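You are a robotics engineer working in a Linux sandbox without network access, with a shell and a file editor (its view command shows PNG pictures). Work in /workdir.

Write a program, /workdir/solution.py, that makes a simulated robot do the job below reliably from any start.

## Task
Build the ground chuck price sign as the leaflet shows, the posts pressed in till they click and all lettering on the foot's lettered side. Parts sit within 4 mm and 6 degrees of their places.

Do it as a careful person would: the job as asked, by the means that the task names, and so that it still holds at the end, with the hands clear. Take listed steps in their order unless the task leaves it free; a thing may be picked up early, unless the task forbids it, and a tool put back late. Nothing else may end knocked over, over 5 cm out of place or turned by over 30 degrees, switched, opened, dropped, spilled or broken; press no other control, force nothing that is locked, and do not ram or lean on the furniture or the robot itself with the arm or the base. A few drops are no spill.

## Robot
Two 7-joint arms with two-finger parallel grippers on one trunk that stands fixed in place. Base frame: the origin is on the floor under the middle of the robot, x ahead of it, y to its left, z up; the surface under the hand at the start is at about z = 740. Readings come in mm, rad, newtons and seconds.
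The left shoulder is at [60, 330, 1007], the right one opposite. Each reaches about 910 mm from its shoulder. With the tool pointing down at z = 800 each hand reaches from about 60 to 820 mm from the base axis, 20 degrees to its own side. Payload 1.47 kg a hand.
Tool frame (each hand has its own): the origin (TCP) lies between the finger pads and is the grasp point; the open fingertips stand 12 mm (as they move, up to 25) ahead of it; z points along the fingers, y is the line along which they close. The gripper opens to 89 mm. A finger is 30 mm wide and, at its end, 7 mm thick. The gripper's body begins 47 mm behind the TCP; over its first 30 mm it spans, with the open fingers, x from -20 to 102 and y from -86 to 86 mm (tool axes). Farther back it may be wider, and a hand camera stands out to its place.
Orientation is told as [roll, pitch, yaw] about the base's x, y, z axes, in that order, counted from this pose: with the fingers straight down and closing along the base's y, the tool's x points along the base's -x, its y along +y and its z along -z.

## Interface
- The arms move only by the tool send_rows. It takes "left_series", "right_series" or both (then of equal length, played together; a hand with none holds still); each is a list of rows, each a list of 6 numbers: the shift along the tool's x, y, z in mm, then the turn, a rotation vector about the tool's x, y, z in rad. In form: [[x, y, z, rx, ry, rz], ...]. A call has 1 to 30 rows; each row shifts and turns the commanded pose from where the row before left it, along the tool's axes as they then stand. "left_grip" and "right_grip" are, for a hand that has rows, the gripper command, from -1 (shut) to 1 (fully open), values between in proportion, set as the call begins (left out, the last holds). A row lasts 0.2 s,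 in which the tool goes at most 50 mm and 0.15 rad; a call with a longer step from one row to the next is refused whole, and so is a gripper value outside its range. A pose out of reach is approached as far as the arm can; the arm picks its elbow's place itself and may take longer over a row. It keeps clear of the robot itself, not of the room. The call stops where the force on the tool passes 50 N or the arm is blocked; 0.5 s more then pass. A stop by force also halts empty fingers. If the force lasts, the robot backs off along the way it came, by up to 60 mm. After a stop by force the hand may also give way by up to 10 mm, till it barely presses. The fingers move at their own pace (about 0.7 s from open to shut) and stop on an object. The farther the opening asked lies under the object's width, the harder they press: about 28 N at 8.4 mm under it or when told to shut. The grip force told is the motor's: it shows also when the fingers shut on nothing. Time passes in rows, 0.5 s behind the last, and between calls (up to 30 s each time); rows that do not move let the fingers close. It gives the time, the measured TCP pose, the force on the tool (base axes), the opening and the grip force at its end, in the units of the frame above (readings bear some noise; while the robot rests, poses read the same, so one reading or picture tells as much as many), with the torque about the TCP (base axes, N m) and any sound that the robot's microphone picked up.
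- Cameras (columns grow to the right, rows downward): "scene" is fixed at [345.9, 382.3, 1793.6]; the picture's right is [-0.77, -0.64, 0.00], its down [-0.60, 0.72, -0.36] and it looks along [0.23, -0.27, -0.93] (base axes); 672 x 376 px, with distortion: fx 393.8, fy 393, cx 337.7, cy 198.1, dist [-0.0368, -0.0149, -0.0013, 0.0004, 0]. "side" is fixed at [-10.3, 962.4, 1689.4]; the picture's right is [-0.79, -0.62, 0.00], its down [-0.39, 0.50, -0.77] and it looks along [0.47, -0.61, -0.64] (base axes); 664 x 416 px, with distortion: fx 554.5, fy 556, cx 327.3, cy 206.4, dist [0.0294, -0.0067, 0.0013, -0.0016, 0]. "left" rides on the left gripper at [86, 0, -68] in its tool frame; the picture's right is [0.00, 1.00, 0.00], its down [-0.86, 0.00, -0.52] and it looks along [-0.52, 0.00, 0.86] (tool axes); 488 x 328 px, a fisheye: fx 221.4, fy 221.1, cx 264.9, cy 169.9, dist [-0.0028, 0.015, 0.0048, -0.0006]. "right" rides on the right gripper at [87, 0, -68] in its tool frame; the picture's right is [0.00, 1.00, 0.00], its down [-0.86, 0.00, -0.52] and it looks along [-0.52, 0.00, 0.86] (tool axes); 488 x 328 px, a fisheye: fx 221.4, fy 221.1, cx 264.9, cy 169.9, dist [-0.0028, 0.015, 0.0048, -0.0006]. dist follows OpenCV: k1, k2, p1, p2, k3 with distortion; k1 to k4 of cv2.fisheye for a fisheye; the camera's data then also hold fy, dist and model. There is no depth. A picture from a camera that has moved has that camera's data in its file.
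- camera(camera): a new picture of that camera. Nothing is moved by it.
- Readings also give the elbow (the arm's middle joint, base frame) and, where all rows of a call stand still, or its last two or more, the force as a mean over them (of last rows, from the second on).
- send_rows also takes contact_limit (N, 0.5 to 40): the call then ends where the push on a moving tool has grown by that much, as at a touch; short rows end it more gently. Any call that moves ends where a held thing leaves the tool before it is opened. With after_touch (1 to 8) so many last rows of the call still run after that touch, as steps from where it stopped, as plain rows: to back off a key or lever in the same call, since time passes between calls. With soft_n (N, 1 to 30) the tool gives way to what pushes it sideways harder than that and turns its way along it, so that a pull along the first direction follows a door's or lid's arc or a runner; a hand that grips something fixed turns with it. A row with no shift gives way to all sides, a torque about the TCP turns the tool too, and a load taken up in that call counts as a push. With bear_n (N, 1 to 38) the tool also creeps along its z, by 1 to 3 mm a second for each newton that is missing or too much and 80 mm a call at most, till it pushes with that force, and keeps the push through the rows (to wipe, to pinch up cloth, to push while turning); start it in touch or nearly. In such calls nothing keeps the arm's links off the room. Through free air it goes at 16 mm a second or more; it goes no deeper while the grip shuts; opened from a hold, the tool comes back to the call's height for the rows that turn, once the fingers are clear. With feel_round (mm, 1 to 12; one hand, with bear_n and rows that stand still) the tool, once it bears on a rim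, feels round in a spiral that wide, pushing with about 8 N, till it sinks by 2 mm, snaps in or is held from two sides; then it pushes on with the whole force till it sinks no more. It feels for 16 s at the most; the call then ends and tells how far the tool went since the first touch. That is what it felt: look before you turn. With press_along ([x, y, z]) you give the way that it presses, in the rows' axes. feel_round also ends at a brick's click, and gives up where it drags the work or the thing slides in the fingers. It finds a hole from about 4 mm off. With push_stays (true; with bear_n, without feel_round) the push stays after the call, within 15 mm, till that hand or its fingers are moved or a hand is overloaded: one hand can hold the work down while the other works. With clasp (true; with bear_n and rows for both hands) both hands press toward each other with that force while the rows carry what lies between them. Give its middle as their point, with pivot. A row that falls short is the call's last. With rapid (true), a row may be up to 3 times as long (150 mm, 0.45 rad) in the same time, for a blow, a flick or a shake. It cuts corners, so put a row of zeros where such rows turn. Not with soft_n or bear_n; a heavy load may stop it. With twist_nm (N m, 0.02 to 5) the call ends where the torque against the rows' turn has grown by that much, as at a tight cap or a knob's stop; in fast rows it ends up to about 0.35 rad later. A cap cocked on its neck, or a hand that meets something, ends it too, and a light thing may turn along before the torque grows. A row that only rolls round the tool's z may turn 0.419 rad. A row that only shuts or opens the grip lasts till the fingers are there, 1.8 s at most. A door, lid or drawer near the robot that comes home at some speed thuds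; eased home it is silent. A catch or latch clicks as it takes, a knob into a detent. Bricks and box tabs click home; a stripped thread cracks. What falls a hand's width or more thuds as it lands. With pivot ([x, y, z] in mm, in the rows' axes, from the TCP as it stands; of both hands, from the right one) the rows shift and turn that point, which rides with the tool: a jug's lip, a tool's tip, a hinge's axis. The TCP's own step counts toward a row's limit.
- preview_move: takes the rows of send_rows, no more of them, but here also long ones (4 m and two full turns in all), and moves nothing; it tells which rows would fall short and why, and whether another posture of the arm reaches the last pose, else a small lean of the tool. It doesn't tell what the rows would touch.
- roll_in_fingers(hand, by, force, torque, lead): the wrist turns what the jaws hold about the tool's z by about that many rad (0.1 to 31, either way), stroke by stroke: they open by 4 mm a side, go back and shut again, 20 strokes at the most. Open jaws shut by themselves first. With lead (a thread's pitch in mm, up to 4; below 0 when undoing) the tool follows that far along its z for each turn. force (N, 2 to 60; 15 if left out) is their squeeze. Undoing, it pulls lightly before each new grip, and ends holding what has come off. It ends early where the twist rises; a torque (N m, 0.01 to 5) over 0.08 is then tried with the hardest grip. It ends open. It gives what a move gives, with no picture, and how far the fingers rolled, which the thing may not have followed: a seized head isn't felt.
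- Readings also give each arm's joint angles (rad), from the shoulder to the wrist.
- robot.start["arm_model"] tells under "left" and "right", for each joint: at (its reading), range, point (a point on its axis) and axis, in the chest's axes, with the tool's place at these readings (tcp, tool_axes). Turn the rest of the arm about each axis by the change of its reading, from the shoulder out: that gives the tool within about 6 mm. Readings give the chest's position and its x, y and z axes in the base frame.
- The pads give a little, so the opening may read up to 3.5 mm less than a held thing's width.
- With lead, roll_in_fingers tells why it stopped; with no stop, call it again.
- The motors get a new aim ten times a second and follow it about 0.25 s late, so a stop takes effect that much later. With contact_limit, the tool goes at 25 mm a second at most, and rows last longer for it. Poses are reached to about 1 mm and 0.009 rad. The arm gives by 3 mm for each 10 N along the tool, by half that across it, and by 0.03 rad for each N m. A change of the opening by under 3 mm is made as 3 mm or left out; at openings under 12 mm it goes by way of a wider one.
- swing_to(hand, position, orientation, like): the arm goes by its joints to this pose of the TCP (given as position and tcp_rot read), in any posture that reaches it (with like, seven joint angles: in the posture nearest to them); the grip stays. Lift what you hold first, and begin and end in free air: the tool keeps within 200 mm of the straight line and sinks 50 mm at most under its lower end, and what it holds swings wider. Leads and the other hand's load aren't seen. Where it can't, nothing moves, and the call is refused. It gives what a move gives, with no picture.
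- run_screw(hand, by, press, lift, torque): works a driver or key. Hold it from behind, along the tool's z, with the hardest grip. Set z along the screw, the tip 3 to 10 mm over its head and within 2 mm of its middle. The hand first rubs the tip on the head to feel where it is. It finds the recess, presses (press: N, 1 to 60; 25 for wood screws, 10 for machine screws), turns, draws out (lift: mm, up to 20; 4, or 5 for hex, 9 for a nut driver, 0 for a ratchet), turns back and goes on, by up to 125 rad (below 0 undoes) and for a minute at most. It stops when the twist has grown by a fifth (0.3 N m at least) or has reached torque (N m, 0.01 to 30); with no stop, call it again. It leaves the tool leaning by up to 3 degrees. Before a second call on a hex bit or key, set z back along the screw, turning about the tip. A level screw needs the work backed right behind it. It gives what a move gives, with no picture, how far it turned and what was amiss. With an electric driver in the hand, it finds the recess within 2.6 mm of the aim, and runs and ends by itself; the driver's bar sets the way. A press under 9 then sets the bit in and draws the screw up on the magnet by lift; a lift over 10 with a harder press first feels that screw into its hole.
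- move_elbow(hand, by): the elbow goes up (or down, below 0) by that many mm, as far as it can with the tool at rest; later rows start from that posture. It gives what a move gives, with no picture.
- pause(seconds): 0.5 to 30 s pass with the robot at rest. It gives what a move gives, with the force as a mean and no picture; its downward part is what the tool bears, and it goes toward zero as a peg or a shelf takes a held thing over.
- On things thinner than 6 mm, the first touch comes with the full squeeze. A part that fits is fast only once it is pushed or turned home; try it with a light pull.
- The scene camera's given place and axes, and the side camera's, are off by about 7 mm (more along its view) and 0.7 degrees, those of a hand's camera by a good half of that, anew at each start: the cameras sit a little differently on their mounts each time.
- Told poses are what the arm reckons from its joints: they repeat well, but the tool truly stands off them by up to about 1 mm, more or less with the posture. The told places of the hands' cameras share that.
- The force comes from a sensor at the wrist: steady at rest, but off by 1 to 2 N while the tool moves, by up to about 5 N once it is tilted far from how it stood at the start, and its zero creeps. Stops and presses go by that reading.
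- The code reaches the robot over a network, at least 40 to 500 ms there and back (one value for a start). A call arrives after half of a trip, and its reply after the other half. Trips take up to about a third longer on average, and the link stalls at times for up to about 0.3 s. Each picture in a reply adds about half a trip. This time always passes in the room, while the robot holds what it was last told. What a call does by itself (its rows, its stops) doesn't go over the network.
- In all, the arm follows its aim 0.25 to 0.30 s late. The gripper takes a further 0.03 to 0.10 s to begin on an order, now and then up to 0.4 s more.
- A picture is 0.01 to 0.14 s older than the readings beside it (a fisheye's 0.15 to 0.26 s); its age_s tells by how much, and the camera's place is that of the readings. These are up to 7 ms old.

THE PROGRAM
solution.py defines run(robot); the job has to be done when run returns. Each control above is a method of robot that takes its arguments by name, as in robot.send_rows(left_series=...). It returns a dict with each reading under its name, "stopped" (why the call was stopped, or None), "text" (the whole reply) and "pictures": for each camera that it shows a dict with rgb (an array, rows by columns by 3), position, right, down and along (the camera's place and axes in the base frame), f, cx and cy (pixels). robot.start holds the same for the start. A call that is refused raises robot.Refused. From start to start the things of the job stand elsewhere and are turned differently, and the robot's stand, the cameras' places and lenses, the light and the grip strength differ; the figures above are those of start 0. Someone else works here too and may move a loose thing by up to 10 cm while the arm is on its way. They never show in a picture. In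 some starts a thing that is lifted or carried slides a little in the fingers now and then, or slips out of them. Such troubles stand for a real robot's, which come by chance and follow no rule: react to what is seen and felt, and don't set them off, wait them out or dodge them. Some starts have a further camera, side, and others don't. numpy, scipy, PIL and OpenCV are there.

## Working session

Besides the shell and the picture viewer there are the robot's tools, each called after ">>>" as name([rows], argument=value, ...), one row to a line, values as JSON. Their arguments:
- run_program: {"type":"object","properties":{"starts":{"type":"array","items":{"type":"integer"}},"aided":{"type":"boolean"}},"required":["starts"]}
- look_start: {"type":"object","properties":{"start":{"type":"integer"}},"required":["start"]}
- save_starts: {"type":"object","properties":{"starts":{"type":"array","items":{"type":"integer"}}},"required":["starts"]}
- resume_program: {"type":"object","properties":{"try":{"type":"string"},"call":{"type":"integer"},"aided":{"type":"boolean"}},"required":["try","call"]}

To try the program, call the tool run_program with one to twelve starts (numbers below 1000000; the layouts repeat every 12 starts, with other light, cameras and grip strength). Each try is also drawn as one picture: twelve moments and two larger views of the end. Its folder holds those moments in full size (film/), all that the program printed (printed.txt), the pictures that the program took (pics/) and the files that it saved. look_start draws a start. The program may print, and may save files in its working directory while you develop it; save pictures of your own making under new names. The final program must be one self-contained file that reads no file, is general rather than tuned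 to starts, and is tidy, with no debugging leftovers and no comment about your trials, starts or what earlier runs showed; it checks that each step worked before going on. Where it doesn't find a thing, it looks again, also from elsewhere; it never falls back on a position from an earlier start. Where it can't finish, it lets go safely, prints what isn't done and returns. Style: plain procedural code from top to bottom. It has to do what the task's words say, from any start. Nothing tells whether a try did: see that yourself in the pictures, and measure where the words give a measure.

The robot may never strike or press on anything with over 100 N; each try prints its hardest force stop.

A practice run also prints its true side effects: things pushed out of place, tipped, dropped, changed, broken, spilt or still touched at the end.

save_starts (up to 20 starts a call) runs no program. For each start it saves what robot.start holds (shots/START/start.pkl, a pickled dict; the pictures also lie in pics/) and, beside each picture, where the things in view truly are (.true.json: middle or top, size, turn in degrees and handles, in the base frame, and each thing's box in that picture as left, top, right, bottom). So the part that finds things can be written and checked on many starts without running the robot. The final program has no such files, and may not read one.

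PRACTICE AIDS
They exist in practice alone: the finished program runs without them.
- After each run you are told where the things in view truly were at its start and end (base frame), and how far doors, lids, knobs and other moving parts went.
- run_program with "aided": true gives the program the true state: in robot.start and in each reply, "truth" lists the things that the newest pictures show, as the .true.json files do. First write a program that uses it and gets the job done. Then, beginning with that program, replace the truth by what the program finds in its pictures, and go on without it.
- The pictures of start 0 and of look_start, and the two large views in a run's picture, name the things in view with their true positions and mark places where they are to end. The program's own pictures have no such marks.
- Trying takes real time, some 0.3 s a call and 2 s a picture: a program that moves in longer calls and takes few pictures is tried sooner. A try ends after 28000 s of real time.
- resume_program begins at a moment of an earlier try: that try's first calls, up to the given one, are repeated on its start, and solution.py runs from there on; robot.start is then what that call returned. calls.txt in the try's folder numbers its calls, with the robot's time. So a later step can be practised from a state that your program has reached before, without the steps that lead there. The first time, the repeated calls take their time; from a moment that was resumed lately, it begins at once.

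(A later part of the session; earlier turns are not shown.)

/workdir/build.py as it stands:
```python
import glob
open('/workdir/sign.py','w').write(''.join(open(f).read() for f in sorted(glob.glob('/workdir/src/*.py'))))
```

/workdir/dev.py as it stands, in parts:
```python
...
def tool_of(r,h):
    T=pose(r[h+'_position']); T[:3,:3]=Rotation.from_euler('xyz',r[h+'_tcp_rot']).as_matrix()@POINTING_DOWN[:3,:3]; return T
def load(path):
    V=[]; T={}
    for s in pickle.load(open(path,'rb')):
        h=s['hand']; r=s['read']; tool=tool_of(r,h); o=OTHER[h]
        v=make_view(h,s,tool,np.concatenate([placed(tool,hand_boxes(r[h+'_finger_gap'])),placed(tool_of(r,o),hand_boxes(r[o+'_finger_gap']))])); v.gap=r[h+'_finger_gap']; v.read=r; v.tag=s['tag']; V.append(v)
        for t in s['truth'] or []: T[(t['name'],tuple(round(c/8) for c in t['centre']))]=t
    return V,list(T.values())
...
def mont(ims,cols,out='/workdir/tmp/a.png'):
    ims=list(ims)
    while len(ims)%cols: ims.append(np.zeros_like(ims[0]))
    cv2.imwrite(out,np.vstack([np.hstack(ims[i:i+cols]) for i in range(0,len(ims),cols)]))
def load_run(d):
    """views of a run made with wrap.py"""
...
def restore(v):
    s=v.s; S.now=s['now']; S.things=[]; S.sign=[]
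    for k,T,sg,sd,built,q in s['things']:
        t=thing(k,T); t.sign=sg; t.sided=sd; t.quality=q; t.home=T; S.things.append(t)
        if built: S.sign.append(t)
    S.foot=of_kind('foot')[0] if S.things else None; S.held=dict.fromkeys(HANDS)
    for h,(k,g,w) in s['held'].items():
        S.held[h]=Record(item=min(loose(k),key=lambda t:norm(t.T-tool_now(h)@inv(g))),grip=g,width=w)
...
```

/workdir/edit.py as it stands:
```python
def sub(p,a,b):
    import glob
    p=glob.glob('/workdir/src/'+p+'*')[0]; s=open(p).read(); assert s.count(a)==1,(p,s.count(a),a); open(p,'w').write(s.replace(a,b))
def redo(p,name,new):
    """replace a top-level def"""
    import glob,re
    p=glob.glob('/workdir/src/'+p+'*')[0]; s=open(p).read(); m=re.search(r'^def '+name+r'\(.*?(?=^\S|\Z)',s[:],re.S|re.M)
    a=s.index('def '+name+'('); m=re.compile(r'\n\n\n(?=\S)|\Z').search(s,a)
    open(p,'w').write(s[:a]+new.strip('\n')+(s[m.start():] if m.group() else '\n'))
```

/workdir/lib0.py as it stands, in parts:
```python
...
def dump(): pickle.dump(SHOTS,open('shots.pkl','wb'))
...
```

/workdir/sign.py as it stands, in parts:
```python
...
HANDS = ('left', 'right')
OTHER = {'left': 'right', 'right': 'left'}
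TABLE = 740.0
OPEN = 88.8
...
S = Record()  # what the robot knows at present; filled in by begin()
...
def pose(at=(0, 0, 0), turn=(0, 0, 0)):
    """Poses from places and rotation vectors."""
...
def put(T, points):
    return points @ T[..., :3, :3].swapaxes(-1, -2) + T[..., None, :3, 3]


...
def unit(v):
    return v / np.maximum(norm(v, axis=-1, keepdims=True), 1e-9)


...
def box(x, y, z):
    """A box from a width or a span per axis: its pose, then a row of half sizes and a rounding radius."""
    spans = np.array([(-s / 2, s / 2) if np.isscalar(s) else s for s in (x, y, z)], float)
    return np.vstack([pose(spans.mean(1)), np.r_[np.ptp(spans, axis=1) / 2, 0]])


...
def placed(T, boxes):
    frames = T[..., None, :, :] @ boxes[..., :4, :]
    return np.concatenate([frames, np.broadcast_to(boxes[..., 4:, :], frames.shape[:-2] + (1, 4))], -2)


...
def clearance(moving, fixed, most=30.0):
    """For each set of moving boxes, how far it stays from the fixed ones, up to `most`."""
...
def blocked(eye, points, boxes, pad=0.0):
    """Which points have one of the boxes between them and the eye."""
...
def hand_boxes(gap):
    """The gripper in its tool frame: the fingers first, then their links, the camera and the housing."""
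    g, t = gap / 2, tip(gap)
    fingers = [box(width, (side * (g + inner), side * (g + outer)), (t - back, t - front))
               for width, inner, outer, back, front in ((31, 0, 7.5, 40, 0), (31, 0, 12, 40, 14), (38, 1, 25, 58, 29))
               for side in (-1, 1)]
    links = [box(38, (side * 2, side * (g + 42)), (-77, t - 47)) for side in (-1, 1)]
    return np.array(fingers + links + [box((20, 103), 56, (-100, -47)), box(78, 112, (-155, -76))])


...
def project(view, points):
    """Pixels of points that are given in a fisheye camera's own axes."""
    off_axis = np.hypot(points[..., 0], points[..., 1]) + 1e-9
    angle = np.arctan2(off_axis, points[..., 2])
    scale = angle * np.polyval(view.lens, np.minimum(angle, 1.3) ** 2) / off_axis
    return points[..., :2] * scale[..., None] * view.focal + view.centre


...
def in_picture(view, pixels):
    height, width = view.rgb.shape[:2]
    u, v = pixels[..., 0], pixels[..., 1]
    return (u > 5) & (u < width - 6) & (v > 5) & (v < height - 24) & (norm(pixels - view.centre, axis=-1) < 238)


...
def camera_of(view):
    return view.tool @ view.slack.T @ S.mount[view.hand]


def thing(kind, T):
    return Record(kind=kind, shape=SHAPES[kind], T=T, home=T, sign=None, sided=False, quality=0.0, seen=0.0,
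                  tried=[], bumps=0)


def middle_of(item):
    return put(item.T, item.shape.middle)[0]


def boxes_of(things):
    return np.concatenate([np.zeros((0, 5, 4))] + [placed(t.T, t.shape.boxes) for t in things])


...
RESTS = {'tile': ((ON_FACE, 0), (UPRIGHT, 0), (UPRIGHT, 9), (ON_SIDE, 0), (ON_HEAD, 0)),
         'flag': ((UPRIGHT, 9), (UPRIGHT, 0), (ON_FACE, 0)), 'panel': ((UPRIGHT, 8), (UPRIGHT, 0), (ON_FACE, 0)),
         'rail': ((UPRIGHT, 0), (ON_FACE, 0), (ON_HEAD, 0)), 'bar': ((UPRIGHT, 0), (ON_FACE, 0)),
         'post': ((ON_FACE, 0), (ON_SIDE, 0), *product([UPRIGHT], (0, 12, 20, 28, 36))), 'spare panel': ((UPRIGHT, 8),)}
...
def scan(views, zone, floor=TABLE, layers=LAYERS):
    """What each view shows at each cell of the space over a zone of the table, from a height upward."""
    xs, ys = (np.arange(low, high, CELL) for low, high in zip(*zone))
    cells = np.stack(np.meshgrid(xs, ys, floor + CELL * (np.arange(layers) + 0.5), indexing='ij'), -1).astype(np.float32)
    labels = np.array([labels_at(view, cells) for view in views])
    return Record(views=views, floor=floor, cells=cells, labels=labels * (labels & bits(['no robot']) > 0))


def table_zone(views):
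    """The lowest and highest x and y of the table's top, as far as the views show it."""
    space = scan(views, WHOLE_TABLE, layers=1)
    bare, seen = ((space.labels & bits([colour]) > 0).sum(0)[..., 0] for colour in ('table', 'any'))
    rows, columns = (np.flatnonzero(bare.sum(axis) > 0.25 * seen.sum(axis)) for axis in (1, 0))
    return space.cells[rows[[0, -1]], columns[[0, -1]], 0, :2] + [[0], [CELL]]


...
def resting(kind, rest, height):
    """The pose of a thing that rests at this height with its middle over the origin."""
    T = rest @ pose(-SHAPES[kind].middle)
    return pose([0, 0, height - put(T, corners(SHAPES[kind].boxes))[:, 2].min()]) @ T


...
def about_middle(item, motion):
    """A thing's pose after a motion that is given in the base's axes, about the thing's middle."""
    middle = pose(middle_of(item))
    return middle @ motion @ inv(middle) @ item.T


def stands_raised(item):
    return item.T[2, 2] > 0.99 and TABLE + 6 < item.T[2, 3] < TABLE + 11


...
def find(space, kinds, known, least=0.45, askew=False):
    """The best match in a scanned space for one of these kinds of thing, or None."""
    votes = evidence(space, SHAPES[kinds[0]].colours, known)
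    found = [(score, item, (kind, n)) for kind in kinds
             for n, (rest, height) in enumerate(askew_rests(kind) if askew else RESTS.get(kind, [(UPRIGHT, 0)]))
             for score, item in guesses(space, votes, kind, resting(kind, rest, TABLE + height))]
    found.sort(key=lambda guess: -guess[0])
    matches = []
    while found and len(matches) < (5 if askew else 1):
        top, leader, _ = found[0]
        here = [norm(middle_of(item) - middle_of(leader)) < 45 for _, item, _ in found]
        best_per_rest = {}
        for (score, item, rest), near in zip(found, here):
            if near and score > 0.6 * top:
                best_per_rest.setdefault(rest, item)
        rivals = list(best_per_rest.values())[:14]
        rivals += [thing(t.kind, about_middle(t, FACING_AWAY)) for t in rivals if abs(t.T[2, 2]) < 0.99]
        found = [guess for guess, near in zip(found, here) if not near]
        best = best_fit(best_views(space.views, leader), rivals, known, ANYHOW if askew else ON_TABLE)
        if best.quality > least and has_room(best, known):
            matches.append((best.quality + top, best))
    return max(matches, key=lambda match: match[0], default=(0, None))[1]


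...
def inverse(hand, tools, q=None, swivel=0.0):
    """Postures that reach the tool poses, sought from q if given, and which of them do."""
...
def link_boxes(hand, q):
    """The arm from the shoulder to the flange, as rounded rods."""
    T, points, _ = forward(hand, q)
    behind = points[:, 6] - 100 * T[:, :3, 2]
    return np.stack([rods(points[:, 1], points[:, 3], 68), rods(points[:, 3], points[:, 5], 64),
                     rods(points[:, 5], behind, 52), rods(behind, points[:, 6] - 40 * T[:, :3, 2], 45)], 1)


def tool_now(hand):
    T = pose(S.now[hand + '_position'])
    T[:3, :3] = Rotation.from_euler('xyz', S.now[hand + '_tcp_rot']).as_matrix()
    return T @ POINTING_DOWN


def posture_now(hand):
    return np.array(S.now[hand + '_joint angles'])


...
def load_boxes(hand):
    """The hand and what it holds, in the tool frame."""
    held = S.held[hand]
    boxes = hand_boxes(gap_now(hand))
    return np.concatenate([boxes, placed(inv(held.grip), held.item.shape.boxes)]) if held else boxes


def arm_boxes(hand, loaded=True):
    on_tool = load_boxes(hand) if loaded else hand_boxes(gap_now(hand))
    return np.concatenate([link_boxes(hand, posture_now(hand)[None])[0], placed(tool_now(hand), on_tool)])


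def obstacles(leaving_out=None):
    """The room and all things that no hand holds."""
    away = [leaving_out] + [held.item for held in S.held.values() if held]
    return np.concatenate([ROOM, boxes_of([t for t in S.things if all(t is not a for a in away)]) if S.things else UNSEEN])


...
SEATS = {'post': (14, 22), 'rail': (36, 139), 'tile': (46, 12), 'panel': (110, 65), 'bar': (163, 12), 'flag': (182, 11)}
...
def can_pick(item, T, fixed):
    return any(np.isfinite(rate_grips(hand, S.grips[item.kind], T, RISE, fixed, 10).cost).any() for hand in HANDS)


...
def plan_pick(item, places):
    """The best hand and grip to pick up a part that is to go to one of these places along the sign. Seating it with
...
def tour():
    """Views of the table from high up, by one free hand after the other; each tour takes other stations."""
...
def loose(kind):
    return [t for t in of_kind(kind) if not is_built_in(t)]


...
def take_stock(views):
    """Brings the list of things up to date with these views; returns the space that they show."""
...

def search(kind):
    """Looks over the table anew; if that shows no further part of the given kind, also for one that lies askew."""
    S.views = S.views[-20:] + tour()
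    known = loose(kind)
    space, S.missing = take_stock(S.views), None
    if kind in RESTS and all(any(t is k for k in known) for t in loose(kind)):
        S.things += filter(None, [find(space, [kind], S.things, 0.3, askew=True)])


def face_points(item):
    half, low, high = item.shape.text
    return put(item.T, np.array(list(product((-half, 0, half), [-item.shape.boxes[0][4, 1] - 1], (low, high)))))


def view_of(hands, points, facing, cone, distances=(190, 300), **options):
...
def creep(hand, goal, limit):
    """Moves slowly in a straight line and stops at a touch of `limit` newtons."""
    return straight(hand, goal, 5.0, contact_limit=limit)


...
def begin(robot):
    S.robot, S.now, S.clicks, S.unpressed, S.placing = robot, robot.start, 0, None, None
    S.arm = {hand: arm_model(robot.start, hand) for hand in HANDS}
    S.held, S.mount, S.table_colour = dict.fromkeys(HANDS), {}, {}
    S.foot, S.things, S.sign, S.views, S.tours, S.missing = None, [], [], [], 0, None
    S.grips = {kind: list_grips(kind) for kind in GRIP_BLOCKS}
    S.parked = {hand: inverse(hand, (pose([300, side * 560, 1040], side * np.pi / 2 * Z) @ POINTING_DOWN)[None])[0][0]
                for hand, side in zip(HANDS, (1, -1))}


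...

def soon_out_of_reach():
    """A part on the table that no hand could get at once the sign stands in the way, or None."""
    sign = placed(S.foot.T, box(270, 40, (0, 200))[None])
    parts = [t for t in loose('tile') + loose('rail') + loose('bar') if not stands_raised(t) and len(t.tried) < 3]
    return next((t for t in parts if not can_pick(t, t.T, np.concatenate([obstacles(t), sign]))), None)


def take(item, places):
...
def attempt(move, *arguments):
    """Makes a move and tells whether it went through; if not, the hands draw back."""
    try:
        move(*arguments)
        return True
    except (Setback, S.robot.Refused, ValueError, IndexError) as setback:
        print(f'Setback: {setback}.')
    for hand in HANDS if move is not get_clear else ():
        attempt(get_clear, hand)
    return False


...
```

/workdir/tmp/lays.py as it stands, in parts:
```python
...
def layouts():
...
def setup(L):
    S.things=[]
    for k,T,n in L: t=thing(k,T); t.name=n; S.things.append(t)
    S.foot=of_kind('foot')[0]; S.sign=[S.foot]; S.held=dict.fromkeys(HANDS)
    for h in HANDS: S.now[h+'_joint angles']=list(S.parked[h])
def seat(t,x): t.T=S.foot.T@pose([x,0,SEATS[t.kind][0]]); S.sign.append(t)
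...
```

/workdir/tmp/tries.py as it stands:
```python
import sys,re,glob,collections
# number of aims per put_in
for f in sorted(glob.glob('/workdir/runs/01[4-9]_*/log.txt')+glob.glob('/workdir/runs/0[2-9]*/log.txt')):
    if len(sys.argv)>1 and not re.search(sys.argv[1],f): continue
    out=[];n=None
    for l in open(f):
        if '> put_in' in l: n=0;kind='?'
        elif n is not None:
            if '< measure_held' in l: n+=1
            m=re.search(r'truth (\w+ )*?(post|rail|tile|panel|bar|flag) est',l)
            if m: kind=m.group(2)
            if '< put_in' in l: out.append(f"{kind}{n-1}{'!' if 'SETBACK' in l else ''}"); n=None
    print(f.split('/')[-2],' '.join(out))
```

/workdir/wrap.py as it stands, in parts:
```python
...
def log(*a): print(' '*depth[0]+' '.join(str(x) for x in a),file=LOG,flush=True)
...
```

```bash
cd /workdir && n=$(grep -n "rail did not go in" runs/019_start46/log.txt | head -1 | cut -d: -f1); sed -n "1,$((n+200))p" runs/019_start46/log.txt | grep -E "put_in|plan_pick.*rail|lay_down|contact_limit=(8|11|13) stopped" | tail -16 | sed -E 's/  +/ /g; s/stopped in row ([0-9]+).*/STOP \1/; s/contact_limit/cl/; s/gap [0-9.]+//' | cut -c1-110; cat > tmp/l46.py <<'E'
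from dev import *
V=load_run('019_start46'); i=[k for k in range(len(V)) if V[k].s['call']==252][0]; restore(V[i]); tool=tool_now('left'); print(i,tool); print(S.held['left'].grip)
for z in (826.4,808):
    T=tool.copy(); T[2,3]=z; B=placed(T,load_boxes('left'))
    for t in S.things:
        c=[clearance(b[None],boxes_of([t])) for b in B]
        if min(c)<12 and t.kind!='rail': print(z,t.kind,middle_of(t),np.array(c).round(1))
    q,ok=inverse('left',T[None],posture_now('left')[None]); print([round(float(clearance(b[None],obstacles(),99))) for b in link_boxes('left',q)[0]])
E
./py tmp/l46.py; W=130 ./lgs 019_start44 'plan_pick .*tile \\[88' 60 | grep -E "plan_pick .*tile \[88" | tail -1
```

```text
> plan_pick <rail rail [679.99 355.65 751. ] q0.83> .
< plan_pick {cost=4.27 hand=left width=18.00 spare=7} <rail rail [679.99 355.65 751. ] q0.83> cpu0.6
> put_in left {cost=0.43 spare=14.00}
 # 254 send_ l [607.7 -65.8 826.4] F [ 0.1 -0.7 1. ]  n30 cl=8 STOP 29
 # 261 send_ l [607.7 -65.6 826.5] F [1.1 0.5 1. ]  n30 cl=11 STOP 29
 # 268 send_ l [608.8 -66.3 944.6] F [-0.7 -0.2 0. ]  n30 cl=13 STOP 5
 # 275 send_ l [607.6 -66.1 826.6] F [1.3 0.3 1.4]  n30 cl=13 STOP 30
 # 282 send_ l [608.2 -68.3 947.9] F [-0.1 0.7 1. ]  n30 cl=13 STOP 5
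 # 289 send_ l [608.4 -64.8 823.8] F [-1. 0.8 -0.8]  n30 cl=13 STOP 30
< put_in SETBACK the rail did not go in
> put_in left {cost=0.67 spare=14.00}
 # 343 send_ l [607.9 -64.3 808.8] F [-0.9 1.4 1.1]  n1 cl=8 STOP 1
< put_in None cpu0.7
> put_in right {cost=0.31 spare=14.00}
 # 409 send_ r [609. 44. 858.8] F [0.1 0.3 1.1]  n5 cl=8 STOP 5
< put_in None cpu0.8
47 [[  0.01   1.    -0.   607.9 ]
 [  0.99  -0.01  -0.17 -65.7 ]
 [ -0.17  -0.    -0.99 955.4 ]
 [  0.     0.     0.     1.  ]]
[[-0.99  0.    0.17 64.97]
 [ 0.    1.   -0.   -0.71]
 [-0.17 -0.   -0.99 31.93]
 [ 0.    0.    0.    1.  ]]
826.4 post [608.54 114.7  834.5 ] [30.  30.  30.  30.  30.  30.  30.  30.  30.  30.   1.4 -5.6]
826.4 post [ 608.39 -115.3   834.5 ] [18.1 18.  20.5 20.4 19.7 19.5 22.7 22.6 30.  12.2  0.5 -6.5]
[-61, 99, 99, 64]
808 foot [608.47  -0.3  758.  ] [ 4.7  4.7 18.5 18.5 30.  30.  30.  30.  30.  30.  -0.2  2.8]
808 post [608.54 114.7  834.5 ] [30.  30.  30.  30.  30.  30.  30.  30.  30.  30.   1.4 -5.6]
808 post [ 608.39 -115.3   834.5 ] [18.1 18.  20.5 20.4 19.7 19.5 22.7 22.6 30.  12.2  0.5 -6.5]
[-61, 99, 99, 46]
130 < plan_pick None <tile [885 -160 746] q0.67>
```

```bash
cd /workdir && cat > tmp/l46.py <<'E'
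from dev import *
V=load_run('019_start46')
for call in (252,259,287,340):
    i=[k for k in range(len(V)) if abs(V[k].s['call']-call)<2 and V[k].hand=='left'][0]; restore(V[i]); tool=tool_now('left')
    T=tool.copy(); T[2,3]=826.4; q,ok=inverse('left',T[None],posture_now('left')[None])
    own=np.concatenate([link_boxes('left',q)[0],placed(T,load_boxes('left'))])
    print(call,'tool',tool[:3,3],tool[:3,2].round(3),'q',posture_now('left'),'other arm %.0f'%clearance(own,arm_boxes('right'),200))
    print('    ',[(t['name'][:8],t['centre'],t['yaw'],t['tilt']) for t in V[i+1].s['truth'] if 'groove' in t['name'] or 'rail' in t['name']])
E
./py tmp/l46.py; grep -E "^(254|261|275|342|343)\b" runs/019_start46/calls.txt | cut -c1-200; grep -E "# (34[0-5]) " runs/019_start46/log.txt | sed -E 's/  +/ /g' | cut -c1-120; python tmp/tries.py 2>/dev/null | tail -0; grep -h -B1 -A6 "> put_in" runs/01[5679]*/log.txt | head -0; for r in runs/01[5679]*; do grep -E "contact_limit=(8|11|13) stopped" $r/log.txt | grep -E "n(2[5-9]|30) " | sed -E 's/  +/ /g; s/stopped in row ([0-9]+).*/STOP \1/; s/contact_limit/cl/; s/gap [0-9.]+//; s/F \[.*\]//; s/.*send_//' | tr '\n' ';' | sed "s|^|${r#runs/} |"; echo; done | grep ';' | grep -v start46 | cut -c1-200
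```

```text
252 tool [607.9 -65.7 955.4] [-0.   -0.17 -0.98] q [ 0.58  0.68 -0.01  1.13  0.16  1.24  2.09] other arm 44
     [('price ra', [609.0, 0.0, 933.0], -91.0, 0), ('grooved ', [608.0, 115.0, 835.0], 90.0, 0), ('grooved ', [608.0, -115.0, 835.0], -90.0, 0)]
259 tool [608.1 -66.  954.9] [-0.   -0.17 -0.98] q [ 0.59  0.69 -0.02  1.13  0.16  1.23  2.1 ] other arm 44
     [('price ra', [608.0, -1.0, 933.0], -90.0, 0), ('grooved ', [608.0, 115.0, 835.0], 90.0, 0), ('grooved ', [608.0, -115.0, 835.0], -90.0, 0)]
287 tool [607.3 -65.6 955.5] [-0.   -0.17 -0.99] q [ 0.61  0.68 -0.04  1.14  0.17  1.24  2.09] other arm 43
     [('price ra', [608.0, 0.0, 934.0], -90.0, 1), ('grooved ', [608.0, 115.0, 835.0], 90.0, 0), ('grooved ', [608.0, -115.0, 835.0], -90.0, 0)]
340 tool [607.5 -64.8 954.1] [-0.   -0.19 -0.98] q [ 0.58  0.67 -0.01  1.16  0.18  1.21  2.09] other arm 45
     [('price ra', [608.0, 0.0, 933.0], -90.0, 0), ('grooved ', [608.0, 115.0, 835.0], 90.0, 0), ('grooved ', [608.0, -115.0, 835.0], -90.0, 0)]
254 513.2 s send_rows
261 527.8 s send_rows
275 551.1 s send_rows
342 678.3 s send_rows
343 679.7 s send_rows
 # 341 send_ l [608. -64.5 952.8] F [-0.1 0.1 -0.2] gap 17.9 n1 contact_limit=8 
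 # 342 send_ l [608. -64.3 808.8] F [-1.3 1.5 3.4] gap 17.9 n30 contact_limit=8 
 # 343 send_ l [607.9 -64.3 808.8] F [-0.9 1.4 1.1] gap 17.9 n1 contact_limit=8 stopped in row 1 (left hand): the force 
 # 344 send_ l [608. -64.3 808.9] F [0. 0.6 0.5] gap 31.7 n1 
 # 345 send_ l [607.6 -64.1 973. ] F [0.2 0.4 0.2] gap 31.7 n7 
015_start29  l [608.6 97.6 812. ]   n30 cl=8 STOP 30;
016_start34  l [608.4 45.2 944. ]   n30 cl=8 STOP 5; l [608. 40.5 822.2]   n30 cl=11 STOP 30;
019_start37  l [609.2 2.1 811.6]   n30 cl=8 STOP 30;
```

```bash
cd /workdir && cat > tmp/hs.py <<'E'
from dev import *
V=load_run('019_start46'); best=[]
for k in range(len(V)):
    s=V[k].s; 
    if not s['mount']: continue
    o=OTHER[s['hand']]; T=tool_of(s['now'],o); cam=s['tool']@s['mount'][s['hand']]
    p=put(T,np.array([[-40,0,-90.]])); px=project(V[k],put(inv(cam),p))[0]; e=(inv(T)@cam)[:3,3]-[-40,0,-90]
    if in_picture(V[k],px) and 40<px[1]<270 and norm(e)<420: best.append((abs(unit(e)[1]),k))
ims=[]
for sc,k in sorted(best)[::-1][:6:2]:
    v=V[k]; s=v.s; T=tool_of(s['now'],OTHER[v.hand]); cam=camera_of(v); im=cv2.resize((255*v.rgb[:,:,::-1]**1.5).astype(np.uint8),None,fx=2.5,fy=2.5)
    for x,c in ((-39,(0,255,0)),(-52,(0,0,255)),(39,(0,255,0))):
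        for z in range(-76,-200,-8):
            p=project(v,put(inv(cam)@T,np.array([[x,0,z]],float)))[0]; cv2.circle(im,tuple(int(a) for a in p*2.5),2,c,-1)
    c=project(v,put(inv(cam)@T,np.array([[-10,0,-100.]])))[0]*2.5; x,y=int(c[0]),int(c[1])
    ims.append(cv2.copyMakeBorder(im,200,200,200,200,0)[y:y+400,x:x+400][::-1,::-1]); print(k,sc)
mont(ims,3)
E
./py tmp/hs.py
```

```text
49 0.9646308942475968
57 0.9641981064832986
55 0.9632184092635679
```

View /workdir/tmp/a.png

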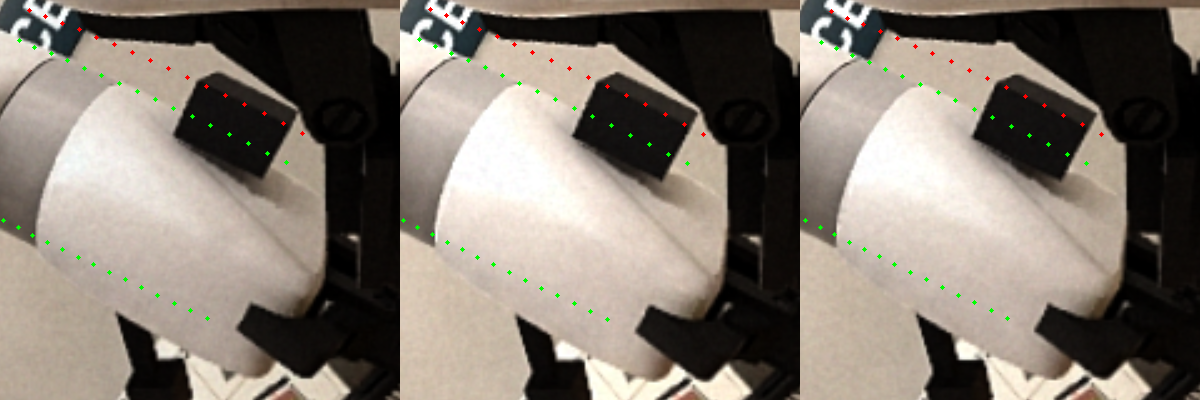

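```bash
cd /workdir && cat > tmp/hs.py <<'E'
from dev import *
from scipy.optimize import minimize
for hand in HANDS:
    obs=[]
    for run in ('019_start46','019_start45'):
        V=load_run(run)
        for k in range(16,len(V)):
            s=V[k].s
            if s['hand']==hand: continue
            T=tool_of(s['now'],hand); cam=s['tool']@s['mount'][s['hand']]; p=np.array([[-45,0,-100.]])
            px=project(V[k],put(inv(cam)@T,p))[0]; e=(inv(T)@cam)[:3,3]-p[0]
            if in_picture(V[k],px) and 30<px[1]<280 and norm(e)<380 and unit(e)[0]<0.1 and not blocked(cam[:3,3],put(T,p),placed(s['tool'],hand_boxes(s['now'][s['hand']+'_finger_gap'])),8)[0]:
                if all(unit(e)@o[2]<0.98 for o in obs): obs.append((V[k],inv(cam)@T,unit(e)))
    print(hand,len(obs))
    def hull(v,C,p):
        P=np.array(list(product((p[0],-27),(p[1],p[2]),(p[3],p[4])))); return cv2.convexHull(project(v,put(C,P)).astype(np.float32))
    def cost(p):
        c=0
        for v,C,_ in obs:
            m=np.zeros((328*3,488*3),np.uint8); cv2.fillConvexPoly(m,((hull(v,C,p)+.5)*3*16).astype(np.int32),255,cv2.LINE_AA,4)
            m=cv2.resize(m,(488,328),interpolation=cv2.INTER_AREA)/255.; c+=(m*np.where(v.rgb.mean(2)<0.3,-1,2)).sum()
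        return c
    r=minimize(cost,[-52,-18,18,-118,-82],method='Powell',bounds=[(-62,-42),(-35,-8),(8,35),(-130,-100),(-95,-70)],options={'xtol':.2,'maxiter':4}); print(r.x)
    ims=[]
    for v,C,_ in obs[:5]:
        im=cv2.resize((255*v.rgb[:,:,::-1]).astype(np.uint8),None,fx=2,fy=2); H=(hull(v,C,r.x)+.5)*2; cv2.polylines(im,[H.astype(np.int32)],True,(0,0,255)); x,y=H.mean((0,1)).astype(int)
        ims.append(cv2.copyMakeBorder(im,100,100,100,100,0)[y:y+200,x:x+200])
    globals().setdefault('A',[]).extend(ims+[np.zeros((200,200,3),np.uint8)]*(5-len(ims)))
mont(A,5)
E
./py tmp/hs.py
```

```text
left 4
[ -54.94  -14.78   12.   -114.39  -82.95]
right 4
[ -42.1   -12.01   11.33 -100.08  -85.45]
```

View /workdir/tmp/a.png

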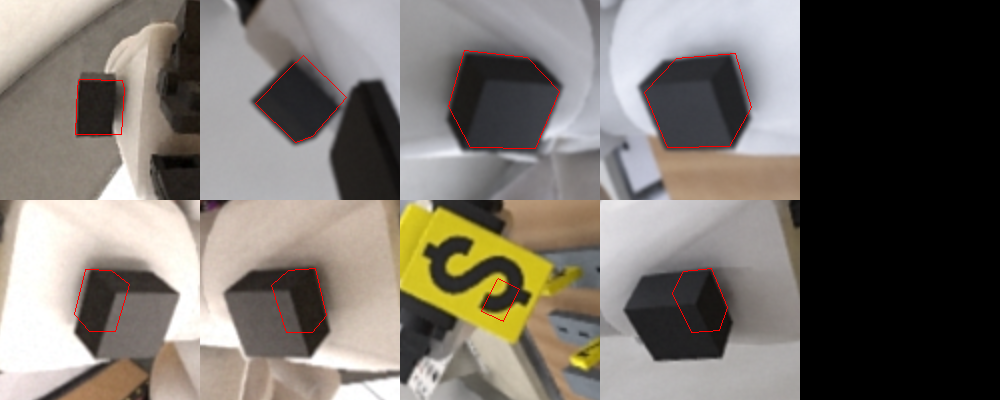

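```bash
cd /workdir; cat tmp/lays.py | head -40; cat > tmp/e18.py <<'E'
import sys; sys.path.insert(0,'/workdir')
from edit import *
sub('b_','the fingers first, then their links, the camera and the housing."""','the fingers first, then their links, the camera, the housing and a block on it."""')
sub('b_',"""    return np.array(fingers + links + [box((20, 103), 56, (-100, -47)), box(78, 112, (-155, -76))])""",
"""    body = [box((20, 103), 56, (-100, -47)), box(78, 112, (-155, -76)), box((-56, -30), 32, (-116, -80))]
    return np.array(fingers + links + body)""")
E
python tmp/e18.py
```

```text
from dev import *
import os
def layouts():
    if not os.path.exists('tmp/layouts.pkl'):
        M=pickle.load(open('tmp/mounts.pkl','rb')); L={}; load_run('012_start1')
        for s in range(12,24):
            V,TR=load(f'runs/007_start{s}/shots.pkl'); th=[b for b in map(true_thing,TR) if b]; V=V[:12]
            S.mount={h:M[s,h] for h in HANDS}; S.table_colour={h:table_colour([v for v in V if v.hand==h]) for h in HANDS}
            S.foot=find(scan(V,WHOLE_TABLE),['foot'],[],.15); S.things=[S.foot]; S.sign=[S.foot]; take_stock(V); o=[]
            for b in S.things:
                b.name=b.kind
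                if b.kind in('leaflet','post holder'): continue
                t=min([t for t in th if t.kind==b.kind],key=lambda t:norm(middle_of(t)-middle_of(b))); e=norm(middle_of(t)-middle_of(b)); a=np.degrees(np.arccos(np.clip(abs(t.T[:3,2]@b.T[:3,2]),-1,1)))
                if e>2.5 or a>6: o.append(f'{t.name} e{e:.1f} a{a:.0f} q{b.quality:.2f}')
                b.name=t.name
                if b.kind!='tile' or t.T[2,2]>.9: b.T=t.T
            if len(of_kind('post'))<2:
                S.things=[t for t in S.things if t.kind!='post']+[t for t in th if t.kind=='post'][:2]
            print(s,len(S.things),o); L[s-12]=[(b.kind,b.T,b.name) for b in S.things]
        pickle.dump(L,open('tmp/layouts.pkl','wb'))
    return pickle.load(open('tmp/layouts.pkl','rb'))
NAMES={'dollar':'$','three':'3','point':'.','nine':'9','eight':'8'}
def setup(L):
    S.things=[]
    for k,T,n in L: t=thing(k,T); t.name=n; S.things.append(t)
    S.foot=of_kind('foot')[0]; S.sign=[S.foot]; S.held=dict.fromkeys(HANDS)
    for h in HANDS: S.now[h+'_joint angles']=list(S.parked[h])
def seat(t,x): t.T=S.foot.T@pose([x,0,SEATS[t.kind][0]]); S.sign.append(t)
if __name__=='__main__':
  LL=layouts(); V=load_run('012_start1'); restore(V[20]); S.now=dict(S.now)
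  for n in map(int,sys.argv[1:]):
    setup(LL[n]); o=[]
    for kind,places in STEPS:
        places=list(places)
        items=sorted([t for t in loose(kind) if kind!='tile' or any(k in t.name for k in NAMES)],key=lambda t:norm(middle_of(t)[:2]))
        for t in items:
            if kind=='tile' and t.T[2,1]>.5 or t.T[2,1]>.5: pass
            p=plan_pick(t,places if kind=='tile' else places[:1]); x=SLOTS[[v for k,v in NAMES.items() if k in t.name][0]] if kind=='tile' else places[0]
            o.append(f"{t.name.split()[-2][:5] if kind=='tile' else kind}:{p and '%s%.1f'%(p.hand[0],p.cost)}"); places.remove(x); seat(t,x)
    print(n,' '.join(o),flush=True)
```

```bash
cd /workdir && python build.py && export OMP_NUM_THREADS=1 && (PYTHONPATH=/workdir:$PYTHONPATH python tmp/lays.py 0 1 2 3 4 5 > tmp/l1.txt 2>&1 & PYTHONPATH=/workdir:$PYTHONPATH python tmp/lays.py 6 7 8 9 10 11 > tmp/l2.txt 2>&1; wait); cat tmp/l1.txt tmp/l2.txt; grep -E "< plan_pick .*tile  \[88" runs/019_start44/log.txt runs/016_start32/log.txt | tail -8 | cut -c1-140
```

```text
0 post:r2.4 post:r1.9 rail:l1.1 dolla:l6.5 point:r20.8 three:r21.9 nine:l6.8 eight:r6.3 panel:l0.2 bar:l0.7 flag:l0.3
1 post:r0.5 post:r0.3 rail:l1.1 nine:l21.8 dolla:l6.2 point:l6.2 three:r21.9 eight:r23.3 panel:l0.2 bar:l0.7 flag:r0.3
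2 post:r1.0 post:r0.3 rail:l1.0 eight:r6.1 point:r22.9 nine:r6.1 three:r20.8 panel:l0.2 bar:l0.7 flag:l0.9
3 post:r0.5 post:r0.3 rail:l1.1 dolla:l6.1 nine:l6.0 three:r7.8 point:None eight:r6.2 panel:l0.2 bar:l0.7 flag:r0.8
4 post:r0.5 post:r0.3 rail:l1.1 eight:l6.1 dolla:l6.3 three:r21.7 point:r6.0 nine:r8.2 panel:l0.2 bar:l0.7 flag:l0.4
5 post:r2.6 post:r2.2 rail:l1.0 eight:l6.5 three:l6.5 point:r6.4 dolla:l22.4 nine:r6.2 panel:l0.2 bar:l0.7 flag:l0.3
6 post:r2.0 post:r1.2 rail:l1.1 dolla:r6.3 nine:r6.6 point:r6.4 eight:r6.3 three:l7.4 panel:l0.1 bar:l0.7 flag:l0.3
7 post:r1.8 post:r1.8 rail:l1.2 three:l6.2 dolla:r6.2 point:r9.0 nine:r6.1 eight:r6.2 panel:l0.2 bar:l0.7 flag:l0.5
8 post:r0.7 post:r0.3 rail:l1.0 nine:l6.1 dolla:l6.3 eight:r6.8 three:r6.1 point:r23.4 panel:l0.2 bar:l0.7 flag:l0.7
9 post:r0.5 post:r0.3 rail:l1.3 nine:l6.2 point:r6.2 eight:l6.2 dolla:r6.6 three:r23.6 panel:l0.2 bar:l0.7 flag:l0.5
10 post:r0.4 post:r0.2 rail:l1.1 three:l6.2 nine:r6.2 eight:r6.7 dolla:r6.7 point:r23.2 panel:l0.2 bar:l0.7 flag:r1.1
11 post:r2.1 post:l2.2 rail:l1.0 point:r6.1 eight:l6.5 dolla:r6.3 three:l22.2 nine:r25.8 panel:l0.2 bar:l0.7 flag:l0.3
```

```bash
cd /workdir && for r in 019_start44 016_start32; do ./lg $r | grep -E "^< (plan_pick|drag).*tile.*\[88" | tail -2 | cut -c1-120; done; cat > tmp/l8.py <<'E'
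exec(open('/workdir/tmp/lays.py').read().split("if __name__")[0])
LL=layouts(); V=load_run('012_start1'); restore(V[20]); S.now=dict(S.now); rng=np.random.default_rng(0)
for n in range(12):
    setup(LL[n]); far=[t for t in loose('tile') if middle_of(t)[0]>790]
    for t in far:
        setup(LL[n]); t=min(loose('tile'),key=lambda u:norm(u.T-t.T)); T=t.T; out=[]
        for stage in (0,1):
            if stage:
                for p,x in zip(loose('post'),SOCKETS): seat(p,x)
                seat(loose('rail')[0],0)
            r=[]
            for k in range(4):
                t.T=about_middle(thing('tile',T),pose([*rng.normal(0,1.5,2),0],rng.normal(0,.02)*Z)); p=plan_pick(t,[0]); r.append(p and '%.0f/%d'%(p.cost,p.spare))
            t.T=T; out.append(r)
            if not stage: out.append('prestage' if soon_out_of_reach() is t else '-')
        print(n,middle_of(t)[:2].round(),*out,flush=True)
E
OMP_NUM_THREADS=1 ./py tmp/l8.py | tr -d "'"
```

```text
< plan_pick None <tile [885.75 -160.71 746.] q0.67> cpu5.4
< plan_pick {cost=23.22 hand=right width=64.00 spare=14.00} <tile [886.09 -160.21 746.] q0.75> cpu0.6
< plan_pick None <tile [886.56 -159.92 746.] q0.67> cpu4.0
< plan_pick {cost=23.22 hand=right width=64.00 spare=14.00} <tile [886.57 -160. 746.] q0.70> cpu0.5
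1 [ 881. -247.] [None, None, None, None] - [23/14, 23/14, 23/14, 23/14]
3 [814.  -1.] [8/14, 8/14, 8/14, 8/14] prestage [None, None, None, None]
4 [ 850. -278.] [24/14, 24/14, 24/14, 24/14] prestage [8/14, 8/14, 23/14, 8/14]
8 [ 885. -160.] [None, None, None, None] prestage [23/14, 23/14, 23/14, 23/14]
9 [ 906. -190.] [24/14, 24/14, 24/14, 24/14] - [24/14, 24/14, 24/14, 24/14]
10 [ 857. -184.] [23/14, 23/14, 23/14, 23/14] - [23/14, 23/14, 23/14, 23/14]
```

```bash
cd /workdir && cat > tmp/e19.py <<'E'
import sys; sys.path.insert(0,'/workdir')
from edit import *
redo('i_','soon_out_of_reach','''
def soon_out_of_reach():
    """A part on the table that no hand could get at once the sign stands in the way, or None."""
    sign = placed(S.foot.T, box(270, 40, (0, 200))[None])
    parts = [t for t in loose('tile') + loose('rail') + loose('bar') if not stands_raised(t) and len(t.tried) < 3]
    return next((t for t in parts if not can_pick(t, t.T, np.concatenate([obstacles(t, *loose('post')), sign]))), None)
''')
sub('e_','''def obstacles(leaving_out=None):
    """The room and all things that no hand holds."""
    away = [leaving_out] + [held.item for held in S.held.values() if held]''','''def obstacles(*leaving_out):
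    """The room and all things that no hand holds."""
    away = [*leaving_out] + [held.item for held in S.held.values() if held]''')
sub('d_',"resting(kind, rest, TABLE + height))]","resting(kind, rest, (space.floor if askew else TABLE) + height))]")
redo('g_','search','''
def search(kind):
    """Looks over the table anew. If that shows no further part of the given kind, it takes the best match for one
    that lies askew, on the table or on the sign; such a match is passed over the next time."""
    S.views = S.views[-20:] + tour()
    known = loose(kind)
    space, S.missing = take_stock(S.views), None
    if kind in RESTS and all(any(t is k for k in known) for t in loose(kind)):
        round_sign = S.foot.T[:2, 3] + np.array([[-200], [200]])
        on_sign = (scan(S.views, round_sign, TABLE + SEATS[part][0]) for part in ('tile', 'bar'))
        matches = (find(where, [kind], S.things + S.guessed, 0.3, askew=True) for where in chain([space], on_sign))
        item = next(filter(None, matches), None)
        S.things, S.guessed = (S.things + [item], S.guessed + [thing(kind, item.T)]) if item else (S.things, [])
''')
sub('i_',"S.foot, S.things, S.sign, S.views, S.tours, S.missing = None, [], [], [], 0, None",
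"S.foot, S.things, S.sign, S.guessed = None, [], [], []\n    S.views, S.tours, S.missing = [], 0, None")
sub('i_','"""Makes a move and tells whether it went through; if not, the hands draw back."""','"""Makes a move and tells whether it went through. If not, or if a measurement made no sense, the hands draw back."""')
E
python tmp/e19.py; python - <<'E'
import json
s=open('/workdir/inject.py').read()
s+='''    aim=sign.take_aim
    def take_aim(h,pl):
        held=S.held[h]
        for key,p in plan.items():
            if key.startswith('put') and key.endswith(held.item.kind):
                p[0]-=1
                if p[0]==0:
                    d=tool_now(h)[:3,:3].T@np.array([p[1],p[2],0.])
                    real.send_rows(**{h+'_series':[[*map(float,d),0.,0.,0.]]})
                    real.send_rows(**{h+'_series':[[0.]*6],h+'_grip':min(1,2*(held.width+12)/OPEN-1)}); real.pause(seconds=0.5)
                    r=real.send_rows(**{h+'_series':[[0.]*6],h+'_grip':-1.0}); W.N[0]+=4
                    W.log('INJECT drop',held.item.kind,r[h+'_position']); print('inject',held.item.kind,np.round(r[h+'_position']))
        return aim(h,pl)
    sign.take_aim=take_aim
'''
open('/workdir/inject.py','w').write(s)
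j=json.load(open('/workdir/inject.json'))
j.update({"54":{"put1tile":[1,2,15],"put2tile":[6,3,0],"putflag":[2,5,0]},"55":{"putpost":[2,6,0],"put1tile":[4,1,-12],"putbar":[2,3,6]},
"56":{"putrail":[2,4,0],"put1tile":[5,0,6],"putpanel":[2,4,0]},"57":{"putpost":[3,0,14],"put1tile":[2,5,3],"put2tile":[9,-2,8],"putflag":[1,0,12]},
"58":{"putrail":[1,0,9],"putpanel":[1,0,10],"putbar":[1,6,0]},"59":{"put1tile":[3,-3,19],"put2tile":[8,4,0],"putflag":[2,-4,6]}})
json.dump(j,open('/workdir/inject.json','w'))
E
python build.py; python tmp/lint.py; cat > tmp/r5.py <<'E'
from dev import *
import time
V=load_run('019_start47'); n=len(V); restore(V[n-1]); S.views=[V[i] for i in range(16)]
sign.tour=lambda:[]; sign.take_stock=lambda v:scan(v,table_zone(v))
for kind in ('tile','post','flag','bar'):
    t0=time.time(); S.guessed=[]; a=len(S.things); search(kind); print(kind,[(middle_of(t).round(),round(t.quality,2)) for t in S.things[a:]],'%.0fs'%(time.time()-t0))
E
./py tmp/r5.py
```

```text
unused []
S unset set() lines 2081 longest 139
tile [(array([471., 242., 745.]), np.float64(0.84))] 6s
post [(array([680., 443., 748.]), np.float64(0.4))] 18s
flag [(array([729., 169., 777.]), np.float64(0.77))] 3s
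bar [(array([755., 454., 752.]), np.float64(0.76))] 15s
```

```bash
cd /workdir && ls && cat solution.py && cat inject.json && python build.py && python tmp/lint.py; wc -l sign.py
```

```text
__pycache__
build.py
dev.py
edit.py
hooks.py
inject.json
inject.py
lg
lgs
lib0.py
pics
py
runs
shots
sign.py
solution.py
src
start0
tmp
vis0.py
wrap.py
import sys
sys.path.insert(0,'/workdir')
from wrap import run
{"36": {"post": [1, 0.5]}, "37": {"post": [1, 1.0], "bar": [1, 0.3]}, "38": {"post": [2, 0.6], "flag": [1, 1.0]}, "39": {"panel": [1, 1.0]}, "40": {"rail": [1, 1.0]}, "41": {"tile": [3, 1.0], "bar": [1, 1.0]}, "42": {"panel": [1, 0.8]}, "43": {"flag": [1, 0.8]}, "44": {"post": [1, 0.3]}, "45": {"rail": [1, 0.8]}, "46": {"bar": [1, 0.6]}, "47": {"tile": [6, 1.0], "panel": [2, 1.0]}, "54": {"put1tile": [1, 2, 15], "put2tile": [6, 3, 0], "putflag": [2, 5, 0]}, "55": {"putpost": [2, 6, 0], "put1tile": [4, 1, -12], "putbar": [2, 3, 6]}, "56": {"putrail": [2, 4, 0], "put1tile": [5, 0, 6], "putpanel": [2, 4, 0]}, "57": {"putpost": [3, 0, 14], "put1tile": [2, 5, 3], "put2tile": [9, -2, 8], "putflag": [1, 0, 12]}, "58": {"putrail": [1, 0, 9], "putpanel": [1, 0, 10], "putbar": [1, 6, 0]}, "59": {"put1tile": [3, -3, 19], "put2tile": [8, 4, 0], "putflag": [2, -4, 6]}}unused []
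S unset set() lines 2081 longest 139
2081 sign.py
```

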